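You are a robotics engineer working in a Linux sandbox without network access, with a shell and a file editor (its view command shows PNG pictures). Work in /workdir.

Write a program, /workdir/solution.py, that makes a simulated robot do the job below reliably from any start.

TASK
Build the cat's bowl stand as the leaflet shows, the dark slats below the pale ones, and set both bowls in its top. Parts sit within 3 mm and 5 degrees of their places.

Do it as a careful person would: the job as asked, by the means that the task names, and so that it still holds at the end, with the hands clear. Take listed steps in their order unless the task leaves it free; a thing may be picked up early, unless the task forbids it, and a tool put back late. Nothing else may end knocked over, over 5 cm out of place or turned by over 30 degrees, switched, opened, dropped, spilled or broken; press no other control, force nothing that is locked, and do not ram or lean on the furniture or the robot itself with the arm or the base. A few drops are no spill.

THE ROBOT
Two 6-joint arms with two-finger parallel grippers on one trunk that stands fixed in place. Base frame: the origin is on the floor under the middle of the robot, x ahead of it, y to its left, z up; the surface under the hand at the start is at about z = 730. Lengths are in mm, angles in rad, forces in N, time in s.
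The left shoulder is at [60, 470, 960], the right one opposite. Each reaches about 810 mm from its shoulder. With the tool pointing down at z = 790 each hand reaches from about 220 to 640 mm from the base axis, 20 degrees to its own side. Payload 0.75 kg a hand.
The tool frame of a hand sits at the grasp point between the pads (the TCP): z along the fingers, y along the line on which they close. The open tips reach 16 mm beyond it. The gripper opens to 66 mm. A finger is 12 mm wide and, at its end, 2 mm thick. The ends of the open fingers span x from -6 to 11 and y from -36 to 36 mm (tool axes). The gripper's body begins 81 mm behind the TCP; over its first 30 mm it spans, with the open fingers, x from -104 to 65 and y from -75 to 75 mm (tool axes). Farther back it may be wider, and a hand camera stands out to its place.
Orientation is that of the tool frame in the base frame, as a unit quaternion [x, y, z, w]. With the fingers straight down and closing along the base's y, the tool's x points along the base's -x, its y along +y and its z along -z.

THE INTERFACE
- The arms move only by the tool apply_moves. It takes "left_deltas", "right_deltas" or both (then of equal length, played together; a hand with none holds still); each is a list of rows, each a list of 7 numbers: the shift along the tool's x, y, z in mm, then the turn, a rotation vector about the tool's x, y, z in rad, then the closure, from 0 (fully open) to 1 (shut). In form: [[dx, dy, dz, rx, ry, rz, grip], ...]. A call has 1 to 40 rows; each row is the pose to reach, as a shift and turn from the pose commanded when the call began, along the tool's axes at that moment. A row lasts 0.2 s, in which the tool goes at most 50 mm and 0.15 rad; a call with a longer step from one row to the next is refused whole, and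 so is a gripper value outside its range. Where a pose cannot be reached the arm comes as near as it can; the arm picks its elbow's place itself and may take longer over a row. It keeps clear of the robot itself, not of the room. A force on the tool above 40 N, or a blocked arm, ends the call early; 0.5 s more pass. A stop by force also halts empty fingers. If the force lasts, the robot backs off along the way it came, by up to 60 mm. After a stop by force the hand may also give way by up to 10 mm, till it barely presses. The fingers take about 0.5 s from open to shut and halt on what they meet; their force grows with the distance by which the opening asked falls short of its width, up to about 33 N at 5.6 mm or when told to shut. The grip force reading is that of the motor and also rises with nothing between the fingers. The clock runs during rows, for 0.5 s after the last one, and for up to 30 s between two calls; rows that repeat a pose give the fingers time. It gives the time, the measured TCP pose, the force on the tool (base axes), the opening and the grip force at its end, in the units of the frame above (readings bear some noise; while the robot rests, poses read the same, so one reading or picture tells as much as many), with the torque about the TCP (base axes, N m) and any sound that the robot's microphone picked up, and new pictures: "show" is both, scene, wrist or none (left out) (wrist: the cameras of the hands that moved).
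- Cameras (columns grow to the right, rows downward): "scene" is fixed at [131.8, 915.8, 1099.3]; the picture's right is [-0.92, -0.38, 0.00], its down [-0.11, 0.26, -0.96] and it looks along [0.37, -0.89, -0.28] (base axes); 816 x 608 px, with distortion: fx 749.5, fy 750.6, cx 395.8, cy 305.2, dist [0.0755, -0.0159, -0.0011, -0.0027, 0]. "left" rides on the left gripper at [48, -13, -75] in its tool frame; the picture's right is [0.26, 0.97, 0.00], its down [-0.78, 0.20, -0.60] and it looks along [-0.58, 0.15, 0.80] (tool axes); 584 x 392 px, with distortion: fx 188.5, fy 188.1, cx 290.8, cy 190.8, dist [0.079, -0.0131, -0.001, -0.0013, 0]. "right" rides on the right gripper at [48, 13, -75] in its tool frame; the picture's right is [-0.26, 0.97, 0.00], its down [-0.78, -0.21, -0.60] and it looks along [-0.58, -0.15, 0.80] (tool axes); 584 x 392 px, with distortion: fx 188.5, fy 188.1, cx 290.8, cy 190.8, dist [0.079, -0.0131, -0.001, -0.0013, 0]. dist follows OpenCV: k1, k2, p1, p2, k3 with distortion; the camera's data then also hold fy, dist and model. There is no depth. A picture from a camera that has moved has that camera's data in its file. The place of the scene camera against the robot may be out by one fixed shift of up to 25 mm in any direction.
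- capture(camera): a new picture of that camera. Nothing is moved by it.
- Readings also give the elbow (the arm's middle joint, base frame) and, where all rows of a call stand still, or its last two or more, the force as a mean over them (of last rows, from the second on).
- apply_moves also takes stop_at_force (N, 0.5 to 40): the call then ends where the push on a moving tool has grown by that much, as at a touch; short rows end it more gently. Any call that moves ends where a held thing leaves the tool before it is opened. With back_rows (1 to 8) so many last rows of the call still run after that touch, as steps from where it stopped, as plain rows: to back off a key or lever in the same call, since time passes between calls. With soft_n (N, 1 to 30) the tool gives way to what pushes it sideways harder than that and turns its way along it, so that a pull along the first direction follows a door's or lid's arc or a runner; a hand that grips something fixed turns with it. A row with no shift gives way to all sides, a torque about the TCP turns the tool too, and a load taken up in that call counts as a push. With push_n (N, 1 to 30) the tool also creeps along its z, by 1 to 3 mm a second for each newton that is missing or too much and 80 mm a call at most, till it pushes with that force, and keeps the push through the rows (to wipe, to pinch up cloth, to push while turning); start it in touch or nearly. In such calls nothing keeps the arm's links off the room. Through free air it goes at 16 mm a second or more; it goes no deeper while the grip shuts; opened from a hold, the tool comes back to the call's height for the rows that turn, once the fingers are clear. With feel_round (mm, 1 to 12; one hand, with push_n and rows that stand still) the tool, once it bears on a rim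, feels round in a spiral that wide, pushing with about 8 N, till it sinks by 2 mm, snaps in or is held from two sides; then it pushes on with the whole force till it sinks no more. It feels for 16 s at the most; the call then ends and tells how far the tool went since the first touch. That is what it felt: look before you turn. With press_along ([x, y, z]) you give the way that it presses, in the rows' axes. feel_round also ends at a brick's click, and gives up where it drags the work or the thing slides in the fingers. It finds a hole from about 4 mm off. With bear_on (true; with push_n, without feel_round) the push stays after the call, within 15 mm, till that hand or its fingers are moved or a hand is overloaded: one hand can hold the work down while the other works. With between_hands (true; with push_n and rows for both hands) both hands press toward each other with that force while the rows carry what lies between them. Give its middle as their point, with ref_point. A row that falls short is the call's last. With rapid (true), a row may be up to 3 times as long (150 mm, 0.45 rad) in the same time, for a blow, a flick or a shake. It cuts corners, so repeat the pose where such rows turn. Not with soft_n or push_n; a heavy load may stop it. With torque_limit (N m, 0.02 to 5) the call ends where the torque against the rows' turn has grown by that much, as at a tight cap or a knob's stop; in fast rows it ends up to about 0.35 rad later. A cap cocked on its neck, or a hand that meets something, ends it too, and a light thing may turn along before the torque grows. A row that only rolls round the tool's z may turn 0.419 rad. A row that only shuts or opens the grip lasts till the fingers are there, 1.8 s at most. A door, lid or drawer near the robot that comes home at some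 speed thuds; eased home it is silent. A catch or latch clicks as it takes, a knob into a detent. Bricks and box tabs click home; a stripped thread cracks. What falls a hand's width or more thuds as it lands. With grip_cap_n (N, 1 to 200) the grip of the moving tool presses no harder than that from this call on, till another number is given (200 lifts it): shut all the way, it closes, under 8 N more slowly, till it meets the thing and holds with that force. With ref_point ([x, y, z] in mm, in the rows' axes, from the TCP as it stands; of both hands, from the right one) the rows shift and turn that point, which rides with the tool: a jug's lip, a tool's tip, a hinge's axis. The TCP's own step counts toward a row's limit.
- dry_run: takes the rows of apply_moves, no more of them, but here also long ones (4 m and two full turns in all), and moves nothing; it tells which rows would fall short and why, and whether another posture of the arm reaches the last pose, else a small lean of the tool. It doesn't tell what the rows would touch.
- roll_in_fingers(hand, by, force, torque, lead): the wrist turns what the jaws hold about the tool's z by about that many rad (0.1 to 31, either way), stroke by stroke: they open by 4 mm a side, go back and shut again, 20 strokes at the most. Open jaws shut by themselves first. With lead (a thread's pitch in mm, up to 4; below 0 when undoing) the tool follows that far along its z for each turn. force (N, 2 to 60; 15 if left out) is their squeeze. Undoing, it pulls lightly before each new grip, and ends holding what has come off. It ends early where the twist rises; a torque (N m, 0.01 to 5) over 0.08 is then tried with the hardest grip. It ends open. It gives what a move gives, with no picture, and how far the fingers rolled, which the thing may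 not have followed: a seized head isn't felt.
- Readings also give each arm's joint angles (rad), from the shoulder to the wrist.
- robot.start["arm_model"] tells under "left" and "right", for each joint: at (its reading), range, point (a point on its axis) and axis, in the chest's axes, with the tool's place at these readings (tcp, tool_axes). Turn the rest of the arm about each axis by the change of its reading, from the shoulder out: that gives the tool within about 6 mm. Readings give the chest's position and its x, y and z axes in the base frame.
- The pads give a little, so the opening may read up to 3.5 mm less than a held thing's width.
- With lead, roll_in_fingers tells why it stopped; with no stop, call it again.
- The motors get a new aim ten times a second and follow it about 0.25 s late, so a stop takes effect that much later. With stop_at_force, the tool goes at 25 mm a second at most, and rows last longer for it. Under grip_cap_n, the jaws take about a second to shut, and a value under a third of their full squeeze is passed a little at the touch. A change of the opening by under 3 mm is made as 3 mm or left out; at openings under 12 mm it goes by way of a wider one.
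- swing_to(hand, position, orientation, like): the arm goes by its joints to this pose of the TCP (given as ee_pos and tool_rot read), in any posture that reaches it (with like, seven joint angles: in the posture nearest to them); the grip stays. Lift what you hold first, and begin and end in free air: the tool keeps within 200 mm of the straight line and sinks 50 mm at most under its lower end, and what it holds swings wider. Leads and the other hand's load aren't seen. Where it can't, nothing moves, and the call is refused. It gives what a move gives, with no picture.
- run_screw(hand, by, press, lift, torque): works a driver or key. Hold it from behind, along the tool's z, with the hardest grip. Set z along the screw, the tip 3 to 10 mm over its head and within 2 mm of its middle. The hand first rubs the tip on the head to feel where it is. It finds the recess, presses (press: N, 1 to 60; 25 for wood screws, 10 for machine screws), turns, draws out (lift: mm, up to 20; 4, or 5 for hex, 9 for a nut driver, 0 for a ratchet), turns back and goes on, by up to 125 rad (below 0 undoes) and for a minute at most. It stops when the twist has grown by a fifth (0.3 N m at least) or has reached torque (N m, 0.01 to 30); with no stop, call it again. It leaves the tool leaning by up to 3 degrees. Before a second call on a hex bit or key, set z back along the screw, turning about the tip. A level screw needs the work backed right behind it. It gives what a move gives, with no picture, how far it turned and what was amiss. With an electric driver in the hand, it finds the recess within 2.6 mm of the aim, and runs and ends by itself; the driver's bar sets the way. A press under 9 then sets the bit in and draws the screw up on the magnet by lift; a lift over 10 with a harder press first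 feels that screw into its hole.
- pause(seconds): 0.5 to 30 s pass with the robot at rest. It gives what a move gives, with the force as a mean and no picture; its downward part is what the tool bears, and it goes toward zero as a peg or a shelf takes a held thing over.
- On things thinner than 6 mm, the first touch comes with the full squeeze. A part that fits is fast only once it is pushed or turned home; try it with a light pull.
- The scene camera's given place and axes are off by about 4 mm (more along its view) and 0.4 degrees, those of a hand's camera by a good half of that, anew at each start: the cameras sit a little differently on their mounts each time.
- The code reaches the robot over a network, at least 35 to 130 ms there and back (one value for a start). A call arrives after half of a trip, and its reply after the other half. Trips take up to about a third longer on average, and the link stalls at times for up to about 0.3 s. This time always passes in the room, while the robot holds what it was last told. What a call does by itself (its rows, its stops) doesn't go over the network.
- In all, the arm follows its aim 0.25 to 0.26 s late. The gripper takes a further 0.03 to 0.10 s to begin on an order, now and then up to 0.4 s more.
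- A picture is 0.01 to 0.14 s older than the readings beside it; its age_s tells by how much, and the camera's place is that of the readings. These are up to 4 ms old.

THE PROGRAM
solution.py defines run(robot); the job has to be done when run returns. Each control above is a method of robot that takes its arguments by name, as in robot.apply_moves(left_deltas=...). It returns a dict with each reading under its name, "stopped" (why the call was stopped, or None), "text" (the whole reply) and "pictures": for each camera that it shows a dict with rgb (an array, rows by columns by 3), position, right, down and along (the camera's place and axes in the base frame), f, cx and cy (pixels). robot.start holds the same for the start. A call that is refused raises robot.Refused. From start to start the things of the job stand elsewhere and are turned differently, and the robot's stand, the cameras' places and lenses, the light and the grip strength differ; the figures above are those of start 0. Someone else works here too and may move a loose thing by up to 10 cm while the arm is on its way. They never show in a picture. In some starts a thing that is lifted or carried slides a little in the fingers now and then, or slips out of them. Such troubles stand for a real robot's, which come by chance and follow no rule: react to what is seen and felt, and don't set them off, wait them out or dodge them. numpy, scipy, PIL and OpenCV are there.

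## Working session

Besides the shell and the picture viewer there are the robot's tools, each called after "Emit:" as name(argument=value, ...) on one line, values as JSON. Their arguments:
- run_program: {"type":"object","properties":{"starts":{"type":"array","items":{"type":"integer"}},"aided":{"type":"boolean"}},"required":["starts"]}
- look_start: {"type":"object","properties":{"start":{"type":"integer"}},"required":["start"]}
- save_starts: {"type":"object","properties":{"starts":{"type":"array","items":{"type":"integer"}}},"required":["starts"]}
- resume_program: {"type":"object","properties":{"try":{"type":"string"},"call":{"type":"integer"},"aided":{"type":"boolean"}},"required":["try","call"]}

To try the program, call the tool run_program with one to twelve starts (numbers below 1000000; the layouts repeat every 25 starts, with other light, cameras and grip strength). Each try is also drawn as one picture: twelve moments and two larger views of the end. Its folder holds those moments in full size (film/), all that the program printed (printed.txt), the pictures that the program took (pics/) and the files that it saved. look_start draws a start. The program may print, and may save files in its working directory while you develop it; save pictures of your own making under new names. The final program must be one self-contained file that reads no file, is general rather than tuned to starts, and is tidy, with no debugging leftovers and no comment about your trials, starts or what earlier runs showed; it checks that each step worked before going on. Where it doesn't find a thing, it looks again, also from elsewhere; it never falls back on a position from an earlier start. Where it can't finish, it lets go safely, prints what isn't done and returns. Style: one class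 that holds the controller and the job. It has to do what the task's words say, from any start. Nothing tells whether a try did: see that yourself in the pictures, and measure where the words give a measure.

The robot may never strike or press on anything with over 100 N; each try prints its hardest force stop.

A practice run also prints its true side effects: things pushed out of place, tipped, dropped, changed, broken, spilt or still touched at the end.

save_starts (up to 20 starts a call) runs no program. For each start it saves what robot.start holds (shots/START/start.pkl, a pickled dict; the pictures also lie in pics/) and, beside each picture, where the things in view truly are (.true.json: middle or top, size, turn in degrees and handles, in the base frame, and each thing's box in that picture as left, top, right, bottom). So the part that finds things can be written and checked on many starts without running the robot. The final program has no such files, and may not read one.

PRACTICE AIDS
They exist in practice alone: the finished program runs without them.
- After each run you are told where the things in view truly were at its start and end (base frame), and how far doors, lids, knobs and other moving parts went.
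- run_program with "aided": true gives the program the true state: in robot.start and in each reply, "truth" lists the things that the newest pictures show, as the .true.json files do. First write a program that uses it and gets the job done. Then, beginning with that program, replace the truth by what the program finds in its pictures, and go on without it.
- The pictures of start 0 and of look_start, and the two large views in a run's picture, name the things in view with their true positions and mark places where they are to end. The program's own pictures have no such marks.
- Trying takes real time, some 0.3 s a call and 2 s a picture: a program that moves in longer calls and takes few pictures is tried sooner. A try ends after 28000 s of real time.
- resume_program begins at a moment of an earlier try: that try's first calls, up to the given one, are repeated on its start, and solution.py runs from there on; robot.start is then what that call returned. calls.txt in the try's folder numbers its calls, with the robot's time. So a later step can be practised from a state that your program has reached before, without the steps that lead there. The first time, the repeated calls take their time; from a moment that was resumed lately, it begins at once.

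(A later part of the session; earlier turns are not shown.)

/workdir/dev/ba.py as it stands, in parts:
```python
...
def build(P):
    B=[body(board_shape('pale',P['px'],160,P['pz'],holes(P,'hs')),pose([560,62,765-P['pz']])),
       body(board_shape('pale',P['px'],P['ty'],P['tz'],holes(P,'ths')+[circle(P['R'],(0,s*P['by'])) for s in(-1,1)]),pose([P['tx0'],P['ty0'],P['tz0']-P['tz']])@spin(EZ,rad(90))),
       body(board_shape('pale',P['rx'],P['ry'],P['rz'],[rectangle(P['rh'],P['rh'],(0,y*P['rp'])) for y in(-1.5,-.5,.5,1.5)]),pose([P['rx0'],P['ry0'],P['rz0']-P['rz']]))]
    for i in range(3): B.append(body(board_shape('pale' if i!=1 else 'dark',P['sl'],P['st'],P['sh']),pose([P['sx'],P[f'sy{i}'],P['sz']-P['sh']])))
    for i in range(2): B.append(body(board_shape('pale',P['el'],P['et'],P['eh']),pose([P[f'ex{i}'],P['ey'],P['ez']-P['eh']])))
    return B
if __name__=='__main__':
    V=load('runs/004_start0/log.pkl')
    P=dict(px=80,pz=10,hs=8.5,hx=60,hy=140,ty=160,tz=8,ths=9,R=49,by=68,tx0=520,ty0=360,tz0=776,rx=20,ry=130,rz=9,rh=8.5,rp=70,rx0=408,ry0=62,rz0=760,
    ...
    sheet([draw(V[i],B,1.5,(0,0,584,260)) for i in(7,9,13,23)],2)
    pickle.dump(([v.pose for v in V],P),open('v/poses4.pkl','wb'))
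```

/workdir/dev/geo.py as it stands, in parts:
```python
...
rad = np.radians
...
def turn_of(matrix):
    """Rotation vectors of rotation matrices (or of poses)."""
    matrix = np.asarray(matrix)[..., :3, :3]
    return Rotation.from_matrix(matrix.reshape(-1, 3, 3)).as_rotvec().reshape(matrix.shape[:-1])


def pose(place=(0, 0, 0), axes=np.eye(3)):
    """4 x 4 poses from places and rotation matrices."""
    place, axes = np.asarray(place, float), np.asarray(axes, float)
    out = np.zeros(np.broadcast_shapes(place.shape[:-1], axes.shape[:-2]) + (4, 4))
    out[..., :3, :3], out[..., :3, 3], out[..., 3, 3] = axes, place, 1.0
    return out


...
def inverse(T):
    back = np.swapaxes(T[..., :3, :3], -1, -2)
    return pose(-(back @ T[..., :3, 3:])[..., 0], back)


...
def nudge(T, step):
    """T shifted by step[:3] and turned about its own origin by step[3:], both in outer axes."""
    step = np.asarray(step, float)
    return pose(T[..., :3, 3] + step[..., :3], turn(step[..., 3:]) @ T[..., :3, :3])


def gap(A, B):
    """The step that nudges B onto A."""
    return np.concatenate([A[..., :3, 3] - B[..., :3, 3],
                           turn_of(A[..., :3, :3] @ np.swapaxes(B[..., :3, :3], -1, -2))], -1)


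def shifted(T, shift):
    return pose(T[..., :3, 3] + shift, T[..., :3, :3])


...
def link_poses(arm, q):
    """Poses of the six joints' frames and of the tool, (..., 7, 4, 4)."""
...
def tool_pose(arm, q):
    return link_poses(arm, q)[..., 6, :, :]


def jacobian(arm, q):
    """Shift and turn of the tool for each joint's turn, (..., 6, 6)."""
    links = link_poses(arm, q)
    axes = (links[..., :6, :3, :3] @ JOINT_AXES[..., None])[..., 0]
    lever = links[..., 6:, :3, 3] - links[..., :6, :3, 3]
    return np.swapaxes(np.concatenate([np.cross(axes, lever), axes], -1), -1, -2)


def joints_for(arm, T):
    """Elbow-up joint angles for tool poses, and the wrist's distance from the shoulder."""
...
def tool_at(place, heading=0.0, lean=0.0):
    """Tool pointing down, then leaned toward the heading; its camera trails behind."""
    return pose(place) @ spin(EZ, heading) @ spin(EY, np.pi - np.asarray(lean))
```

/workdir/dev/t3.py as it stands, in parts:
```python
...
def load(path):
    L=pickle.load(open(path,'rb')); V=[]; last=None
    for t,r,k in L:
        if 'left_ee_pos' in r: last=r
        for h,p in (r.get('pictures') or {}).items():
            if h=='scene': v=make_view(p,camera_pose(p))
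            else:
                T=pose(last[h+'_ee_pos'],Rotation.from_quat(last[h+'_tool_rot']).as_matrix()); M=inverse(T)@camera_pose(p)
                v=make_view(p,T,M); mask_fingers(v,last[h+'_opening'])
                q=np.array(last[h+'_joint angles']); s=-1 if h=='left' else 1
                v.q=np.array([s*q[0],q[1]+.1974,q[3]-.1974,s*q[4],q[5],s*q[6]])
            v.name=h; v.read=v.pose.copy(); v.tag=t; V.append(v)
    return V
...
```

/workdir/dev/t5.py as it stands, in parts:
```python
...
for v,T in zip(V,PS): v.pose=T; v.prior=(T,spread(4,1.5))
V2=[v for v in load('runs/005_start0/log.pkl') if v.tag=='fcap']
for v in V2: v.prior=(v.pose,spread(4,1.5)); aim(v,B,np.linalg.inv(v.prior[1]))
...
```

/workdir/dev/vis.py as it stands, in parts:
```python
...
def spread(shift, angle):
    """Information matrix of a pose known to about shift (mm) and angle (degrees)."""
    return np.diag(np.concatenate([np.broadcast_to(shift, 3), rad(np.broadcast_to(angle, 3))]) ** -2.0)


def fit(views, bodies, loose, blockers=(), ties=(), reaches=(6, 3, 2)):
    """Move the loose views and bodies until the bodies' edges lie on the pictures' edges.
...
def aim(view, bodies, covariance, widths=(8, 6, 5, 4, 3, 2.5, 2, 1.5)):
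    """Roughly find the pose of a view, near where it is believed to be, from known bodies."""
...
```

```bash
cd /workdir; cat > dev/t6.py <<'EOF'
import sys,time; sys.path.insert(0,'dev')
from ba import *
from scipy.optimize import least_squares
arms = {h: Record(shoulder=np.array([60, s * 470, 960.]), upper=305.94, fore=300., tool=199.8) for h, s in (('left', 1), ('right', -1))}
V=load('runs/004_start0/log.pkl'); PS,P=pickle.load(open('v/poses4.pkl','rb'))
B=build(P)
for v,T in zip(V,PS): v.pose=T; v.prior=(T,spread(4,1.5))
V2=[v for v in load('runs/005_start0/log.pkl') if v.tag=='fcap']
for v in V2: v.prior=(v.pose,spread(4,1.5)); aim(v,B,np.linalg.inv(v.prior[1]))
def load_(arm,q):
    L=link_poses(arm,q); J=jacobian(arm,q)
    out=np.zeros_like(q)
    pts=[(0.8,(L[...,1,:3,3]+L[...,2,:3,3])/2,2),(0.8,(L[...,2,:3,3]+L[...,4,:3,3])/2,3),(0.9,(L[...,4,:3,3]*.6+L[...,6,:3,3]*.4),6)]
    ax=np.swapaxes(J[...,3:,:],-1,-2)
    for m,p,n in pts:
        t=np.sum(np.cross(p[...,None,:]-L[...,:6,:3,3],[0,0,-9.81e-3*m])*ax,-1); t[...,n:]=0; out+=t
    return out
for h in('left','right'):
    S=[v for v in V+V2 if v.name==h]; arm=arms[h]
    C=[fit([v],B,[v],reaches=(4,2)) for v in S]
    Q=np.array([joints_for(arm,v.read)[0] for v in S]); M=S[0].mount
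    Tm=np.array([v.pose@v.mount@inverse(M) for v in S])
    W=np.array([np.linalg.cholesky(np.linalg.inv(c+np.linalg.inv(spread(.3,.08)))).T for c in C])
    G=load_(arm,Q)
    for flex in (1e-6,1):
        sd=np.r_[[.04]*6,[3]*3,[1.5]*3,[.004]*3,flex*np.array([.003,.003,.01,.01])]
        def model(x):
            q=Q+x[:6]; q[:,1:5]+=G[:,1:5]*x[15:19]
            return shifted(tool_pose(arm,q),x[6:9])@nudge(np.eye(4),x[9:15])
        f=lambda x: np.r_[(W@gap(Tm,model(x))[...,None]).ravel(),x/sd]
        r=least_squares(f,np.zeros(19),x_scale=sd); x=r.x; e=gap(Tm,model(x))
        print(h,'chi2/n',(2*r.cost/e.size).round(2),'dq',x[:6]*1e3,'base',x[6:9],'mount',x[9:12],x[12:15]*1e3,'flex',x[15:]*1e3)
        print('   median abs',np.median(np.abs(e[:,:3]),0),np.degrees(np.median(np.abs(e[:,3:]),0)),'max',np.abs(e[:,:3]).max(0))
    print('  given mount - nominal',M[:3,3])
def rq(r,h):
    T=pose(r[h+'_ee_pos'],Rotation.from_quat(r[h+'_tool_rot']).as_matrix()); return joints_for(arms[h],T)[0]
X=[];Y=[];G=[]
for t,r,k in pickle.load(open('runs/005_start0/log.pkl','rb'))+pickle.load(open('runs/004_start0/log.pkl','rb')):
    if t in('fric','swing'):
        h=k['hand'];q=rq(r,h); T=k['T'] if 'T' in k else pose(k['p'],k['R']); qc=joints_for(arms[h],T)[0]
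        if q[4]<.5: continue
        Y.append(jacobian(arms[h],q).T@np.r_[np.array(r[h+'_wrist_force'])/1000,r[h+'_moment']]); X.append(q-qc); G.append(load_(arms[h],q))
X,Y,G=map(np.array,(X,Y,G))
for j in range(6):
    A=np.c_[Y[:,j],G[:,j],np.ones(len(X))]; c=np.linalg.lstsq(A,X[:,j],rcond=None)[0]
    print(j,'lag mrad = tau,grav,1',c*1000,'res',np.std(A@c-X[:,j])*1000,'tau range',np.percentile(Y[:,j],[5,95]),'G',np.percentile(G[:,j],[0,100]))
EOF
python3 dev/t6.py
```

```text
left chi2/n 0.62 dq [ -2.55   0.58   2.09  11.64   6.41 -16.8 ] base [ 1.69 -0.59  1.08] mount [-1.58 -1.88 -0.51] [ 5.33  0.49 -0.17] flex [ 0. -0.  0. -0.]
   median abs [0.16 0.17 0.22] [0.09 0.04 0.05] max [0.81 0.5  0.76]
left chi2/n 0.6 dq [ -2.74  -0.87   2.49  11.5    7.06 -16.99] base [ 1.8  -0.52  0.94] mount [-1.61 -1.9  -0.43] [ 5.27  0.27 -0.17] flex [ 0.12 -0.1   4.04 -1.58]
   median abs [0.18 0.17 0.22] [0.09 0.04 0.05] max [0.86 0.55 0.81]
  given mount - nominal [ 48.65 -12.49 -74.88]
right chi2/n 1.52 dq [ 17.39   9.52  -6.97 -62.65  -4.53  14.91] base [-2.17  2.38  1.57] mount [ 0.69 -0.97 -2.54] [3.64 2.   0.15] flex [-0.  0. -0.  0.]
   median abs [0.26 0.55 0.57] [0.1  0.06 0.07] max [1.12 1.21 1.52]
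right chi2/n 1.29 dq [ 17.8   11.78 -24.64 -63.72  -5.22  15.95] base [-2.29  2.45  2.49] mount [ 0.74 -0.99 -1.74] [2.57 2.17 0.16] flex [-0.28  5.02 -3.23  3.16]
   median abs [0.34 0.46 0.34] [0.11 0.08 0.07] max [0.95 1.31 1.47]
  given mount - nominal [ 47.5   14.04 -75.07]
0 lag mrad = tau,grav,1 [ 3.91  0.   -0.2 ] res 2.5312586652244033 tau range [-0.64  0.68] G [0. 0.]
1 lag mrad = tau,grav,1 [ 7.35 -0.21 19.52] res 11.719808115669101 tau range [-0.54  1.27] G [3.86 9.87]
2 lag mrad = tau,grav,1 [ 5.92  4.74 -9.76] res 4.078243500855153 tau range [-1.58  1.74] G [3.13 4.05]
3 lag mrad = tau,grav,1 [ 3.27 14.39 -0.19] res 4.0413265116391495 tau range [-0.18  0.16] G [-0.48  0.33]
4 lag mrad = tau,grav,1 [-2.04  4.41 -0.11] res 4.355003491483298 tau range [-1.13  1.01] G [-0.45  0.24]
5 lag mrad = tau,grav,1 [49.06  0.    0.15] res 4.381977397862252 tau range [-0.05  0.05] G [-0.  0.]
```

```bash
cd /workdir
cat > solution.py <<'EOF'
import pickle, sys
sys.path.insert(0, '/workdir/dev')
from geo import *
from types import SimpleNamespace as NS

def run(robot):
    log = []
    rng = np.random.default_rng(1)
    arms = {h: NS(shoulder=np.array([60, s * 470, 960.]), upper=305.94, fore=300., tool=199.8) for h, s in (('left', 1), ('right', -1))}
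    cmd = {}
    grip = {'left': 0., 'right': 0.}
    def rec(tag, r, **k):
        log.append((tag, r, k)); return r
    rec('start', robot.start)
    def go(hand, T):
        r = robot.swing_to(hand=hand, position=T[:3, 3].tolist(), orientation=Rotation.from_matrix(T[:3, :3]).as_quat().tolist())
        cmd[hand] = T
        return rec('swing', r, hand=hand, T=T)
    def mv(hand, Ts, tag='mv', **k):
        rows = []
        for T in Ts:
            D = inverse(cmd[hand]) @ T
            rows.append([*D[:3, 3], *turn_of(D), grip[hand]])
        r = robot.apply_moves(**{hand + '_deltas': [[float(x) for x in r] for r in rows]}, **k)
        cmd[hand] = Ts[-1]
        return rec(tag, r, hand=hand, T=Ts[-1])
    go('right', tool_at([330, -400, 1000]))
    for h, s in (('left', 1), ('right', -1)):
        for T in (tool_at([330, s * 400, 920], 0, 0), tool_at([420, s * 250, 920], 0, rad(10)), tool_at([590, s * 130, 900], 0, rad(40)), tool_at([500, s * 200, 890], 0, 0)):
            go(h, T)
            q0, _ = joints_for(arms[h], T)
            for sg in ((1, 1), (1, -1), (-1, -1), (-1, 1)):
                d = np.array([sg[1] * .02, sg[0] * .04, sg[1] * .04, sg[0] * .03, sg[1] * .03, sg[0] * .03])
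                mv(h, [tool_pose(arms[h], q0 - d * k) for k in (.5, 1)] + [tool_pose(arms[h], q0 - d * k) for k in (1, .75, .5, .25, 0)], 'dir')
        for n in (1,) * 8 + (4,) * 8:
            mv(h, [cmd[h]] * n, 'hold')
        if h == 'left':
            grip[h] = 1.
            for T in (tool_at([520, 150, 800], 0, rad(10)), tool_at([600, 130, 800], rad(-20), rad(40))):
                go(h, shifted(T, [0, 0, 40]))
                mv(h, [shifted(T, [0, 0, 30 - 10 * k]) for k in range(4)])
                for k in list(range(1, 13)) + list(range(10, 1, -2)):
                    r = mv(h, [shifted(T, [0, 0, -3 * k])], 'push')
                mv(h, [shifted(T, [0, 0, 20])])
                r = rec('stop', robot.apply_moves(left_deltas=[[*(T[:3, :3].T @ [0, 0, -10. * k]), 0, 0, 0, 1] for k in range(1, 7)], stop_at_force=6), hand=h, T=T)
                print(r['stopped'])
                rec('after', robot.apply_moves(left_deltas=[[0, 0, 0, 0, 0, 0, 1]]), hand=h, T=T)
                rec('after', robot.apply_moves(left_deltas=[[*(T[:3, :3].T @ [0, 0, 10. * k]), 0, 0, 0, 1] for k in range(1, 5)]), hand=h, T=T)
        go(h, tool_at([330, s * 400, 1000]))
    pickle.dump(log, open('log.pkl', 'wb'))
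EOF
cat > dev/t7.py <<'EOF'
import sys,glob; sys.path.insert(0,'dev')
from dbg import *
np.set_printoptions(precision=1)
arms = {h: Record(shoulder=np.array([60, s * 470, 960.]), upper=305.94, fore=300., tool=199.8) for h, s in (('left', 1), ('right', -1))}
def rd(r,h): return pose(r[h+'_ee_pos'],Rotation.from_quat(r[h+'_tool_rot']).as_matrix())
for n,f in enumerate(sys.argv[1:]):
    L=pickle.load(open(f+'/log.pkl','rb')); print(f)
    for h in arms:
        D=[(joints_for(arms[h],rd(r,h))[0],joints_for(arms[h],k['T'])[0]) for t,r,k in L if t=='dir' and k['hand']==h]
        for i in range(4):
            lag=np.array([a-b for a,b in D[4*i:4*i+4]])*1000
            s=np.array([[b,a,b,a,b,a] for a,b in ((1, 1), (1, -1), (-1, -1), (-1, 1))])
            q=D[4*i][1]
            print(h[0],'reach',round(306*np.sin(q[1])+300*np.sin(q[1]+q[2])),'bias',lag.mean(0),'half',-(lag*s).mean(0))
        H=np.array([gap(rd(r,h),k['T']) for t,r,k in L if t=='hold' and k['hand']==h]); print('  hold step sd',np.diff(H,axis=0).std(0)*[1,1,1,1e3,1e3,1e3], 'tang', (H[:,:2]@[.52*(1 if h=='left' else -1),.85]))
    if n==0:
        for t,r,k in L:
            if t in('push','stop','after'): print(t[0],round(k['T'][2,3]),gap(rd(r,'left'),k['T'])[:3],np.array(r['left_wrist_force']),(joints_for(arms['left'],rd(r,'left'))[0]-joints_for(arms['left'],k['T'])[0]).round(3)*1000 if t=='push' else '')
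EOF
```

```text
(no output)
```

Emit:
run_program(starts=[2,6,8])

```text
start 2: the program ran to its end; ended at 157 s after 121 calls; force stops 0; side effects: none; picture: runs/006_start2/film.png
truly, at the start (base frame, mm): grooved leg middle [366.0, 173.0, 789.0], turned 34.0 degrees; grooved leg middle [373.0, 234.0, 789.0], turned -13.0 degrees; grooved leg middle [376.0, -92.0, 789.0], turned 11.0 degrees; grooved leg middle [346.0, -148.0, 789.0], turned 37.0 degrees; dark side slat middle [515.0, -138.0, 758.0], turned 0.0 degrees; dark side slat middle [515.0, -206.0, 758.0], turned 0.0 degrees; pale side slat middle [515.0, -172.0, 758.0], turned 0.0 degrees; pale side slat middle [515.0, -240.0, 758.0], turned 0.0 degrees; end panel middle [435.0, 480.0, 774.0], turned 0.0 degrees; end panel middle [575.0, 480.0, 774.0], turned 0.0 degrees; stand top middle [520.0, 360.0, 768.0], turned 0.0 degrees; cat bowl middle [440.0, -323.0, 763.0], turned -90.0 degrees; cat bowl middle [590.0, -323.0, 763.0], turned -90.0 degrees; stand plinth middle [560.0, 62.0, 753.0], turned -90.0 degrees; bowl stand job board middle [595.0, 62.0, 745.0], turned -90.0 degrees
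truly, at the end (base frame, mm): grooved leg middle [366.0, 173.0, 789.0], turned 34.0 degrees; grooved leg middle [373.0, 234.0, 789.0], turned -13.0 degrees; grooved leg middle [376.0, -92.0, 789.0], turned 11.0 degrees; grooved leg middle [346.0, -148.0, 789.0], turned 37.0 degrees; dark side slat middle [515.0, -138.0, 758.0], turned 0.0 degrees; dark side slat middle [515.0, -206.0, 758.0], turned 0.0 degrees; pale side slat middle [515.0, -172.0, 758.0], turned 0.0 degrees; pale side slat middle [515.0, -240.0, 758.0], turned 0.0 degrees; end panel middle [435.0, 480.0, 774.0], turned 0.0 degrees; end panel middle [575.0, 480.0, 774.0], turned 0.0 degrees; stand top middle [520.0, 360.0, 768.0], turned 0.0 degrees; cat bowl middle [440.0, -323.0, 763.0], turned -90.0 degrees; cat bowl middle [590.0, -323.0, 763.0], turned -90.0 degrees; scrap tray middle [612.0, -450.0, 741.0], turned -90.0 degrees; clogged filter middle [695.0, -450.0, 747.0], turned -90.0 degrees
stopped in row 5 (left hand): the force on the tool changed by as much as was asked; the commanded pose now lies on the row's line, as far along as the tool got
stopped in row 5 (left hand): the force on the tool changed by as much as was asked; the commanded pose now lies on the row's line, as far along as the tool got

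start 6: the program ran to its end; ended at 161 s after 121 calls; force stops 0; side effects: none; picture: runs/006_start6/film.png
truly, at the start (base frame, mm): grooved leg middle [350.0, 176.0, 789.0], turned -160.0 degrees; grooved leg middle [449.0, 133.0, 789.0], turned 17.0 degrees; grooved leg middle [348.0, 100.0, 789.0], turned -180.0 degrees; grooved leg middle [441.0, -93.0, 789.0], turned 135.0 degrees; dark side slat middle [515.0, -138.0, 758.0], turned 0.0 degrees; dark side slat middle [515.0, -206.0, 758.0], turned 0.0 degrees; pale side slat middle [515.0, -172.0, 758.0], turned 0.0 degrees; pale side slat middle [515.0, -240.0, 758.0], turned 0.0 degrees; end panel middle [435.0, 480.0, 774.0], turned 0.0 degrees; end panel middle [575.0, 480.0, 774.0], turned 0.0 degrees; stand top middle [520.0, 360.0, 768.0], turned 0.0 degrees; cat bowl middle [440.0, -323.0, 763.0], turned -90.0 degrees; cat bowl middle [590.0, -323.0, 763.0], turned -90.0 degrees; stand plinth middle [560.0, 62.0, 753.0], turned -90.0 degrees; bowl stand job board middle [595.0, 62.0, 745.0], turned -90.0 degrees
truly, at the end (base frame, mm): grooved leg middle [350.0, 176.0, 789.0], turned -160.0 degrees; grooved leg middle [449.0, 133.0, 789.0], turned 17.0 degrees; grooved leg middle [348.0, 100.0, 789.0], turned -180.0 degrees; grooved leg middle [441.0, -93.0, 789.0], turned 135.0 degrees; dark side slat middle [515.0, -138.0, 758.0], turned 0.0 degrees; dark side slat middle [515.0, -206.0, 758.0], turned 0.0 degrees; pale side slat middle [515.0, -172.0, 758.0], turned 0.0 degrees; pale side slat middle [515.0, -240.0, 758.0], turned 0.0 degrees; end panel middle [435.0, 480.0, 774.0], turned 0.0 degrees; end panel middle [575.0, 480.0, 774.0], turned 0.0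 degrees; stand top middle [520.0, 360.0, 768.0], turned 0.0 degrees; cat bowl middle [440.0, -323.0, 763.0], turned -90.0 degrees; cat bowl middle [590.0, -323.0, 763.0], turned -90.0 degrees; scrap tray middle [612.0, -450.0, 741.0], turned -90.0 degrees; clogged filter middle [695.0, -450.0, 747.0], turned -90.0 degrees
stopped in row 5 (left hand): the force on the tool changed by as much as was asked; the commanded pose now lies on the row's line, as far along as the tool got
stopped in row 4 (left hand): the force on the tool changed by as much as was asked; the commanded pose now lies on the row's line, as far along as the tool got

start 8: the program ran to its end; ended at 160 s after 121 calls; force stops 0; side effects: none; picture: runs/006_start8/film.png
truly, at the start (base frame, mm): grooved leg middle [378.0, 210.0, 789.0], turned 111.0 degrees; grooved leg middle [353.0, 22.0, 789.0], turned -20.0 degrees; grooved leg middle [453.0, 128.0, 789.0], turned -91.0 degrees; grooved leg middle [345.0, -68.0, 789.0], turned 83.0 degrees; dark side slat middle [515.0, -138.0, 758.0], turned 0.0 degrees; dark side slat middle [515.0, -206.0, 758.0], turned 0.0 degrees; pale side slat middle [515.0, -172.0, 758.0], turned 0.0 degrees; pale side slat middle [515.0, -240.0, 758.0], turned 0.0 degrees; end panel middle [435.0, 480.0, 774.0], turned 0.0 degrees; end panel middle [575.0, 480.0, 774.0], turned 0.0 degrees; stand top middle [520.0, 360.0, 768.0], turned 0.0 degrees; cat bowl middle [440.0, -323.0, 763.0], turned -90.0 degrees; cat bowl middle [590.0, -323.0, 763.0], turned -90.0 degrees; stand plinth middle [560.0, 62.0, 753.0], turned -90.0 degrees; bowl stand job board middle [595.0, 62.0, 745.0], turned -90.0 degrees
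truly, at the end (base frame, mm): grooved leg middle [378.0, 210.0, 789.0], turned 111.0 degrees; grooved leg middle [353.0, 22.0, 789.0], turned -20.0 degrees; grooved leg middle [453.0, 128.0, 789.0], turned -91.0 degrees; grooved leg middle [345.0, -68.0, 789.0], turned 83.0 degrees; dark side slat middle [515.0, -138.0, 758.0], turned 0.0 degrees; dark side slat middle [515.0, -206.0, 758.0], turned 0.0 degrees; pale side slat middle [515.0, -172.0, 758.0], turned 0.0 degrees; pale side slat middle [515.0, -240.0, 758.0], turned 0.0 degrees; end panel middle [435.0, 480.0, 774.0], turned 0.0 degrees; end panel middle [575.0, 480.0, 774.0], turned 0.0 degrees; stand top middle [520.0, 360.0, 768.0], turned 0.0 degrees; cat bowl middle [440.0, -323.0, 763.0], turned -90.0 degrees; cat bowl middle [590.0, -323.0, 763.0], turned -90.0 degrees; scrap tray middle [612.0, -450.0, 741.0], turned -90.0 degrees; clogged filter middle [695.0, -450.0, 747.0], turned -90.0 degrees
stopped in row 5 (left hand): the force on the tool changed by as much as was asked; the commanded pose now lies on the row's line, as far along as the tool got
stopped in row 5 (left hand): the force on the tool changed by as much as was asked; the commanded pose now lies on the row's line, as far along as the tool got
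```

```bash
cd /workdir; python3 dev/t7.py runs/006_start2 runs/006_start6 runs/006_start8 | cut -c1-150
```

```text
runs/006_start2
l reach 279 bias [ 0.3  9.5  7.9  0.6 -1.2 -0.5] half [2.5 8.1 7.4 2.8 4.4 1.3]
l reach 393 bias [ 0.9 15.5  7.2 -0.8  1.5 -0.3] half [ 3.3 12.7  6.6  0.   4.   5. ]
l reach 526 bias [-1.4 22.6  9.1 -0.5  2.2 -2.6] half [ 2.3 17.5  8.4  5.8  3.8 -0.1]
l reach 516 bias [-0.6 21.8  7.1  0.3 -0.5  1.3] half [ 1.5 15.   7.2  2.2  5.3  2.3]
  hold step sd [0.1 0.1 0.1 0.  0.  0.5] tang [-0.8 -0.9 -0.9 -0.9 -0.9 -0.8 -0.8 -0.7 -0.6 -0.6 -0.5 -0.4 -0.4 -0.2 -0.2 -0.1]
r reach 279 bias [-0.3 11.1  6.8 -0.4  0.8 -2.6] half [2.8 8.7 6.7 2.6 2.5 3.2]
r reach 393 bias [ 0.7 14.9  7.9 -0.8  0.5  1.2] half [ 2.9 12.3  7.   2.1  3.4  6.3]
r reach 526 bias [ 0.1 24.5  5.8  3.8  2.1 -1.6] half [ 1.7 15.9  2.6  1.2  5.1  2.5]
r reach 516 bias [-0.8 21.2  8.3  1.6 -1.1 -0.8] half [ 2.7 14.7  3.4  1.3  4.6  2.5]
  hold step sd [0.1 0.  0.1 0.5 0.5 0.5] tang [-0.9 -0.9 -0.8 -0.8 -0.6 -0.6 -0.6 -0.7 -0.7 -0.7 -0.7 -0.6 -0.6 -0.6 -0.6 -0.6]
p 797 [-2.8 -0.3 -3.5] [ 1.1 -1.3  1.1] [-2.  7. -3. -7.  9.  6.]
p 794 [-2.7 -0.4 -3.7] [ 0.1 -1.8  1. ] [-2.  8. -4. -7. 10.  6.]
p 791 [-2.6 -0.6 -4.1] [ 1.1 -1.   1. ] [-2. 10. -6. -7. 10.  6.]
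p 788 [-2.5 -0.4 -4.1] [-0.1 -0.8  0.4] [-1. 10. -6. -7.  9.  7.]
p 785 [-2.4 -0.6 -3.6] [-0.4 -0.6  5.3] [-2.  8. -5. -6.  9.  5.]
p 782 [-2.  -0.8 -0.6] [-2.4  2.   8.2] [-2.  4. -6. -5. 13.  7.]
p 779 [-1.1 -1.3  2.4] [-1.9  1.1  9.4] [-2. -3. -4. -4. 10.  7.]
p 776 [-0.3 -1.7  5.5] [-3.5  1.8 13.4] [-1. -8. -5. -7. 12. 10.]
p 773 [ 0.3 -2.3  8.4] [-4.4  4.1 17.3] [ -1. -13.  -5.  -6.  13.  11.]
p 770 [ 1.  -2.7 11.5] [-7.4  4.  18.8] [ -2. -19.  -5.  -5.  14.   9.]
p 767 [ 2.2 -3.3 14.3] [-5.8  4.4 21.9] [ -1. -22.  -8.  -5.  16.  12.]
p 764 [ 2.8 -3.6 17.5] [-8.1  5.7 23.8] [ -1. -27.  -9.  -6.  19.  13.]
p 770 [ 2.7 -3.6 11.4] [-5.7  3.5 20.9] [ -1. -16.  -8.  -5.   8.  11.]
p 776 [ 2.5 -3.6  5.6] [-2.  1. 11.] [-2. -5. -8. -1. -2.  5.]
p 782 [ 1.4 -2.9 -0.4] [ 1.2 -0.4  8.1] [ -2.   3.  -4.  -1. -10.   2.]
p 788 [-0.6 -1.3 -6.4] [ 2.4 -1.   4.2] [-2. 16. -9. -3. -1.  3.]
p 794 [ -2.6   0.5 -12.6] [ 2.3 -2.   1. ] [-1. 24. -2. -2. -6.  0.]
s 800 [ -1.7  -0.8 -18.4] [ 1.2  0.  -1. ] 
a 800 [ -1.8  -0.7 -18.4] [0.5 0.  0. ] 
a 800 [-5.8  2.3  7.1] [ 0.7  0.4 -2.9] 
p 797 [-2.5  0.4 -5.1] [ 1.1 -0.5  1.1] [-3.  6.  2.  2.  5. -1.]
p 794 [-3.1  1.  -6.3] [-1.   0.1  1.7] [-2.  8.  1. -9. 11. 10.]
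p 791 [-2.7  0.8 -5. ] [ 0.4 -0.2  1.2] [-2.  5.  2. -6.  7.  7.]
p 788 [-3.   0.9 -5.4] [0.6 0.1 1.2] [ -2.   6.   2. -10.   8.  11.]
p 785 [-2.7  0.8 -2.9] [-0.6  0.6  4.2] [-3.  1.  4.  0. 10.  2.]
p 782 [-2.2  0.4 -0.4] [-3.6  2.5  7.7] [ -2.  -3.   4. -11.   7.  15.]
p 779 [-1.4  0.1  2.7] [-5.3  2.5 10. ] [ -1.  -8.   4. -14.   7.  19.]
p 776 [-0.5 -0.5  5.8] [-7.3  4.4 13.3] [ -2. -13.   4.  -6.   8.  12.]
p 773 [ 0.9 -1.1  8.8] [-4.9  3.1 13.5] [ -1. -16.   3.  -5.   3.  13.]
p 770 [ 2.1 -2.2 11.6] [-6.7  5.6 16.8] [ -2. -18.  -3.  -5.   8.  11.]
p 767 [ 3.2 -2.8 14.6] [-6.8  4.7 18.4] [ -1. -22.  -2.  -6.   4.  15.]
p 764 [ 3.9 -3.3 17.5] [-7.8  5.5 19.5] [ -2. -27.  -2.  -0.   5.   8.]
p 770 [ 3.8 -3.3 11.5] [-1.7  1.2 14.6] [  0. -14.  -4.   2.  -6.   7.]
p 776 [ 3.4 -3.   5.7] [ 3.  -1.4  8.2] [ 1. -3. -9. -4. -9. 10.]
p 782 [ 2.5 -2.4 -0.2] [ 3.6 -1.7  6.7] [  0.   8. -11.   3.  -9.   3.]
p 788 [ 0.6 -1.4 -5.9] [ 3.4 -1.8  3.6] [ -1.  17. -13.  -4.  -0.   6.]
p 794 [ -0.8  -0.1 -12.2] [ 4.3 -3.2  0.5] [ -0.  26. -11.  -2.  -2.   4.]
s 800 [ -0.2   0.5 -18.3] [1.  0.6 3. ] 
a 800 [ -0.4   0.5 -18.3] [ 1.1 -1.5  0.6] 
a 800 [-3.2  2.5  7.7] [ 3.1 -1.2 -3.3] 
runs/006_start6
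l reach 279 bias [ 0.8  8.   9.8 -0.2 -2.9  2.4] half [2.5 8.3 4.8 2.9 5.2 3.8]
l reach 393 bias [ 0.2 17.6  5.4  0.6  1.3 -0.7] half [ 2.4 12.3  6.7  4.7  2.8  1.1]
l reach 526 bias [-1.9 24.7  8.6  1.4  2.  -4.6] half [ 2.4 17.4  6.4  3.3  2.6  1.9]
l reach 516 bias [ 0.6 20.5  9.6  0.6 -2.3  0.4] half [ 3.1 14.   3.9  1.4  3.6  3.2]
  hold step sd [0.1 0.1 0.1 0.5 0.9 0. ] tang [-0.2 -0.1 -0.1 -0.2 -0.1 -0.1 -0.1 -0.1 -0.1 -0.1 -0.2 -0.2 -0.1 -0.  -0.   0.1]
r reach 279 bias [-1.5  7.8  9.   0.6 -0.9 -1.4] half [4.6 7.8 8.4 1.9 3.7 3.3]
r reach 393 bias [ 0.3 16.7  7.2 -0.9  0.   0.9] half [ 1.1 12.6  5.2  1.2  5.4  4.2]
r reach 526 bias [-1.1 22.1 10.1  2.7 -0.1  1.2] half [ 3.1 17.   6.8  5.   5.5 -0. ]
r reach 516 bias [-0.2 22.   6.6  0.4  1.7 -1.8] half [ 2.8 14.9 10.5  1.4  1.7  4.5]
  hold step sd [0.1 0.1 0.1 0.  0.5 0. ] tang [-0.4 -0.4 -0.3 -0.4 -0.3 -0.2 -0.2 -0.2 -0.4 -0.4 -0.4 -0.1 -0.1 -0.  -0.1 -0.1]
runs/006_start8
l reach 279 bias [-0.2  9.9  7.2 -0.2 -0.1  0.9] half [4.1 8.9 7.5 2.3 4.9 3.8]
l reach 393 bias [-0.7 13.7 11.1  0.8 -1.  -2.8] half [ 1.8 11.4  6.2  0.3  5.1  3.4]
l reach 526 bias [-0.8 23.6  7.7 -2.5  2.3  0.9] half [ 2.9 14.8  6.8  1.3  3.5  1.4]
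l reach 516 bias [-0.4 19.  10.4  1.1 -2.4 -0.3] half [ 1.7 17.6  7.5  3.5  5.1  6. ]
  hold step sd [0.1 0.1 0.1 0.9 0.7 1. ] tang [ 0.  -0.   0.  -0.   0.2  0.2  0.3  0.2  0.3  0.4  0.3  0.2  0.2  0.2  0.4  0.4]
r reach 279 bias [-0.3 11.6  5.1 -0.6  0.9 -0.5] half [3.7 8.5 5.1 0.9 3.7 6.3]
r reach 393 bias [ 0.9 15.   8.   1.1  3.5  1.3] half [ 4.1 11.5  3.7  2.8  5.6  2.2]
r reach 526 bias [-0.5 22.9  9.6  1.5 -2.5  1.7] half [ 3.2 17.3  6.   4.   4.3  1.2]
r reach 516 bias [-0.2 21.3  7.3  0.8  0.3  0. ] half [ 2.9 14.9  8.8  4.2  2.3  3.6]
  hold step sd [0.1 0.1 0.1 0.5 0.  0.5] tang [-1.1 -1.1 -1.1 -1.2 -1.1 -1.  -1.1 -1.1 -1.2 -1.2 -1.2 -1.1 -1.  -1.3 -1.3 -1.2]
```

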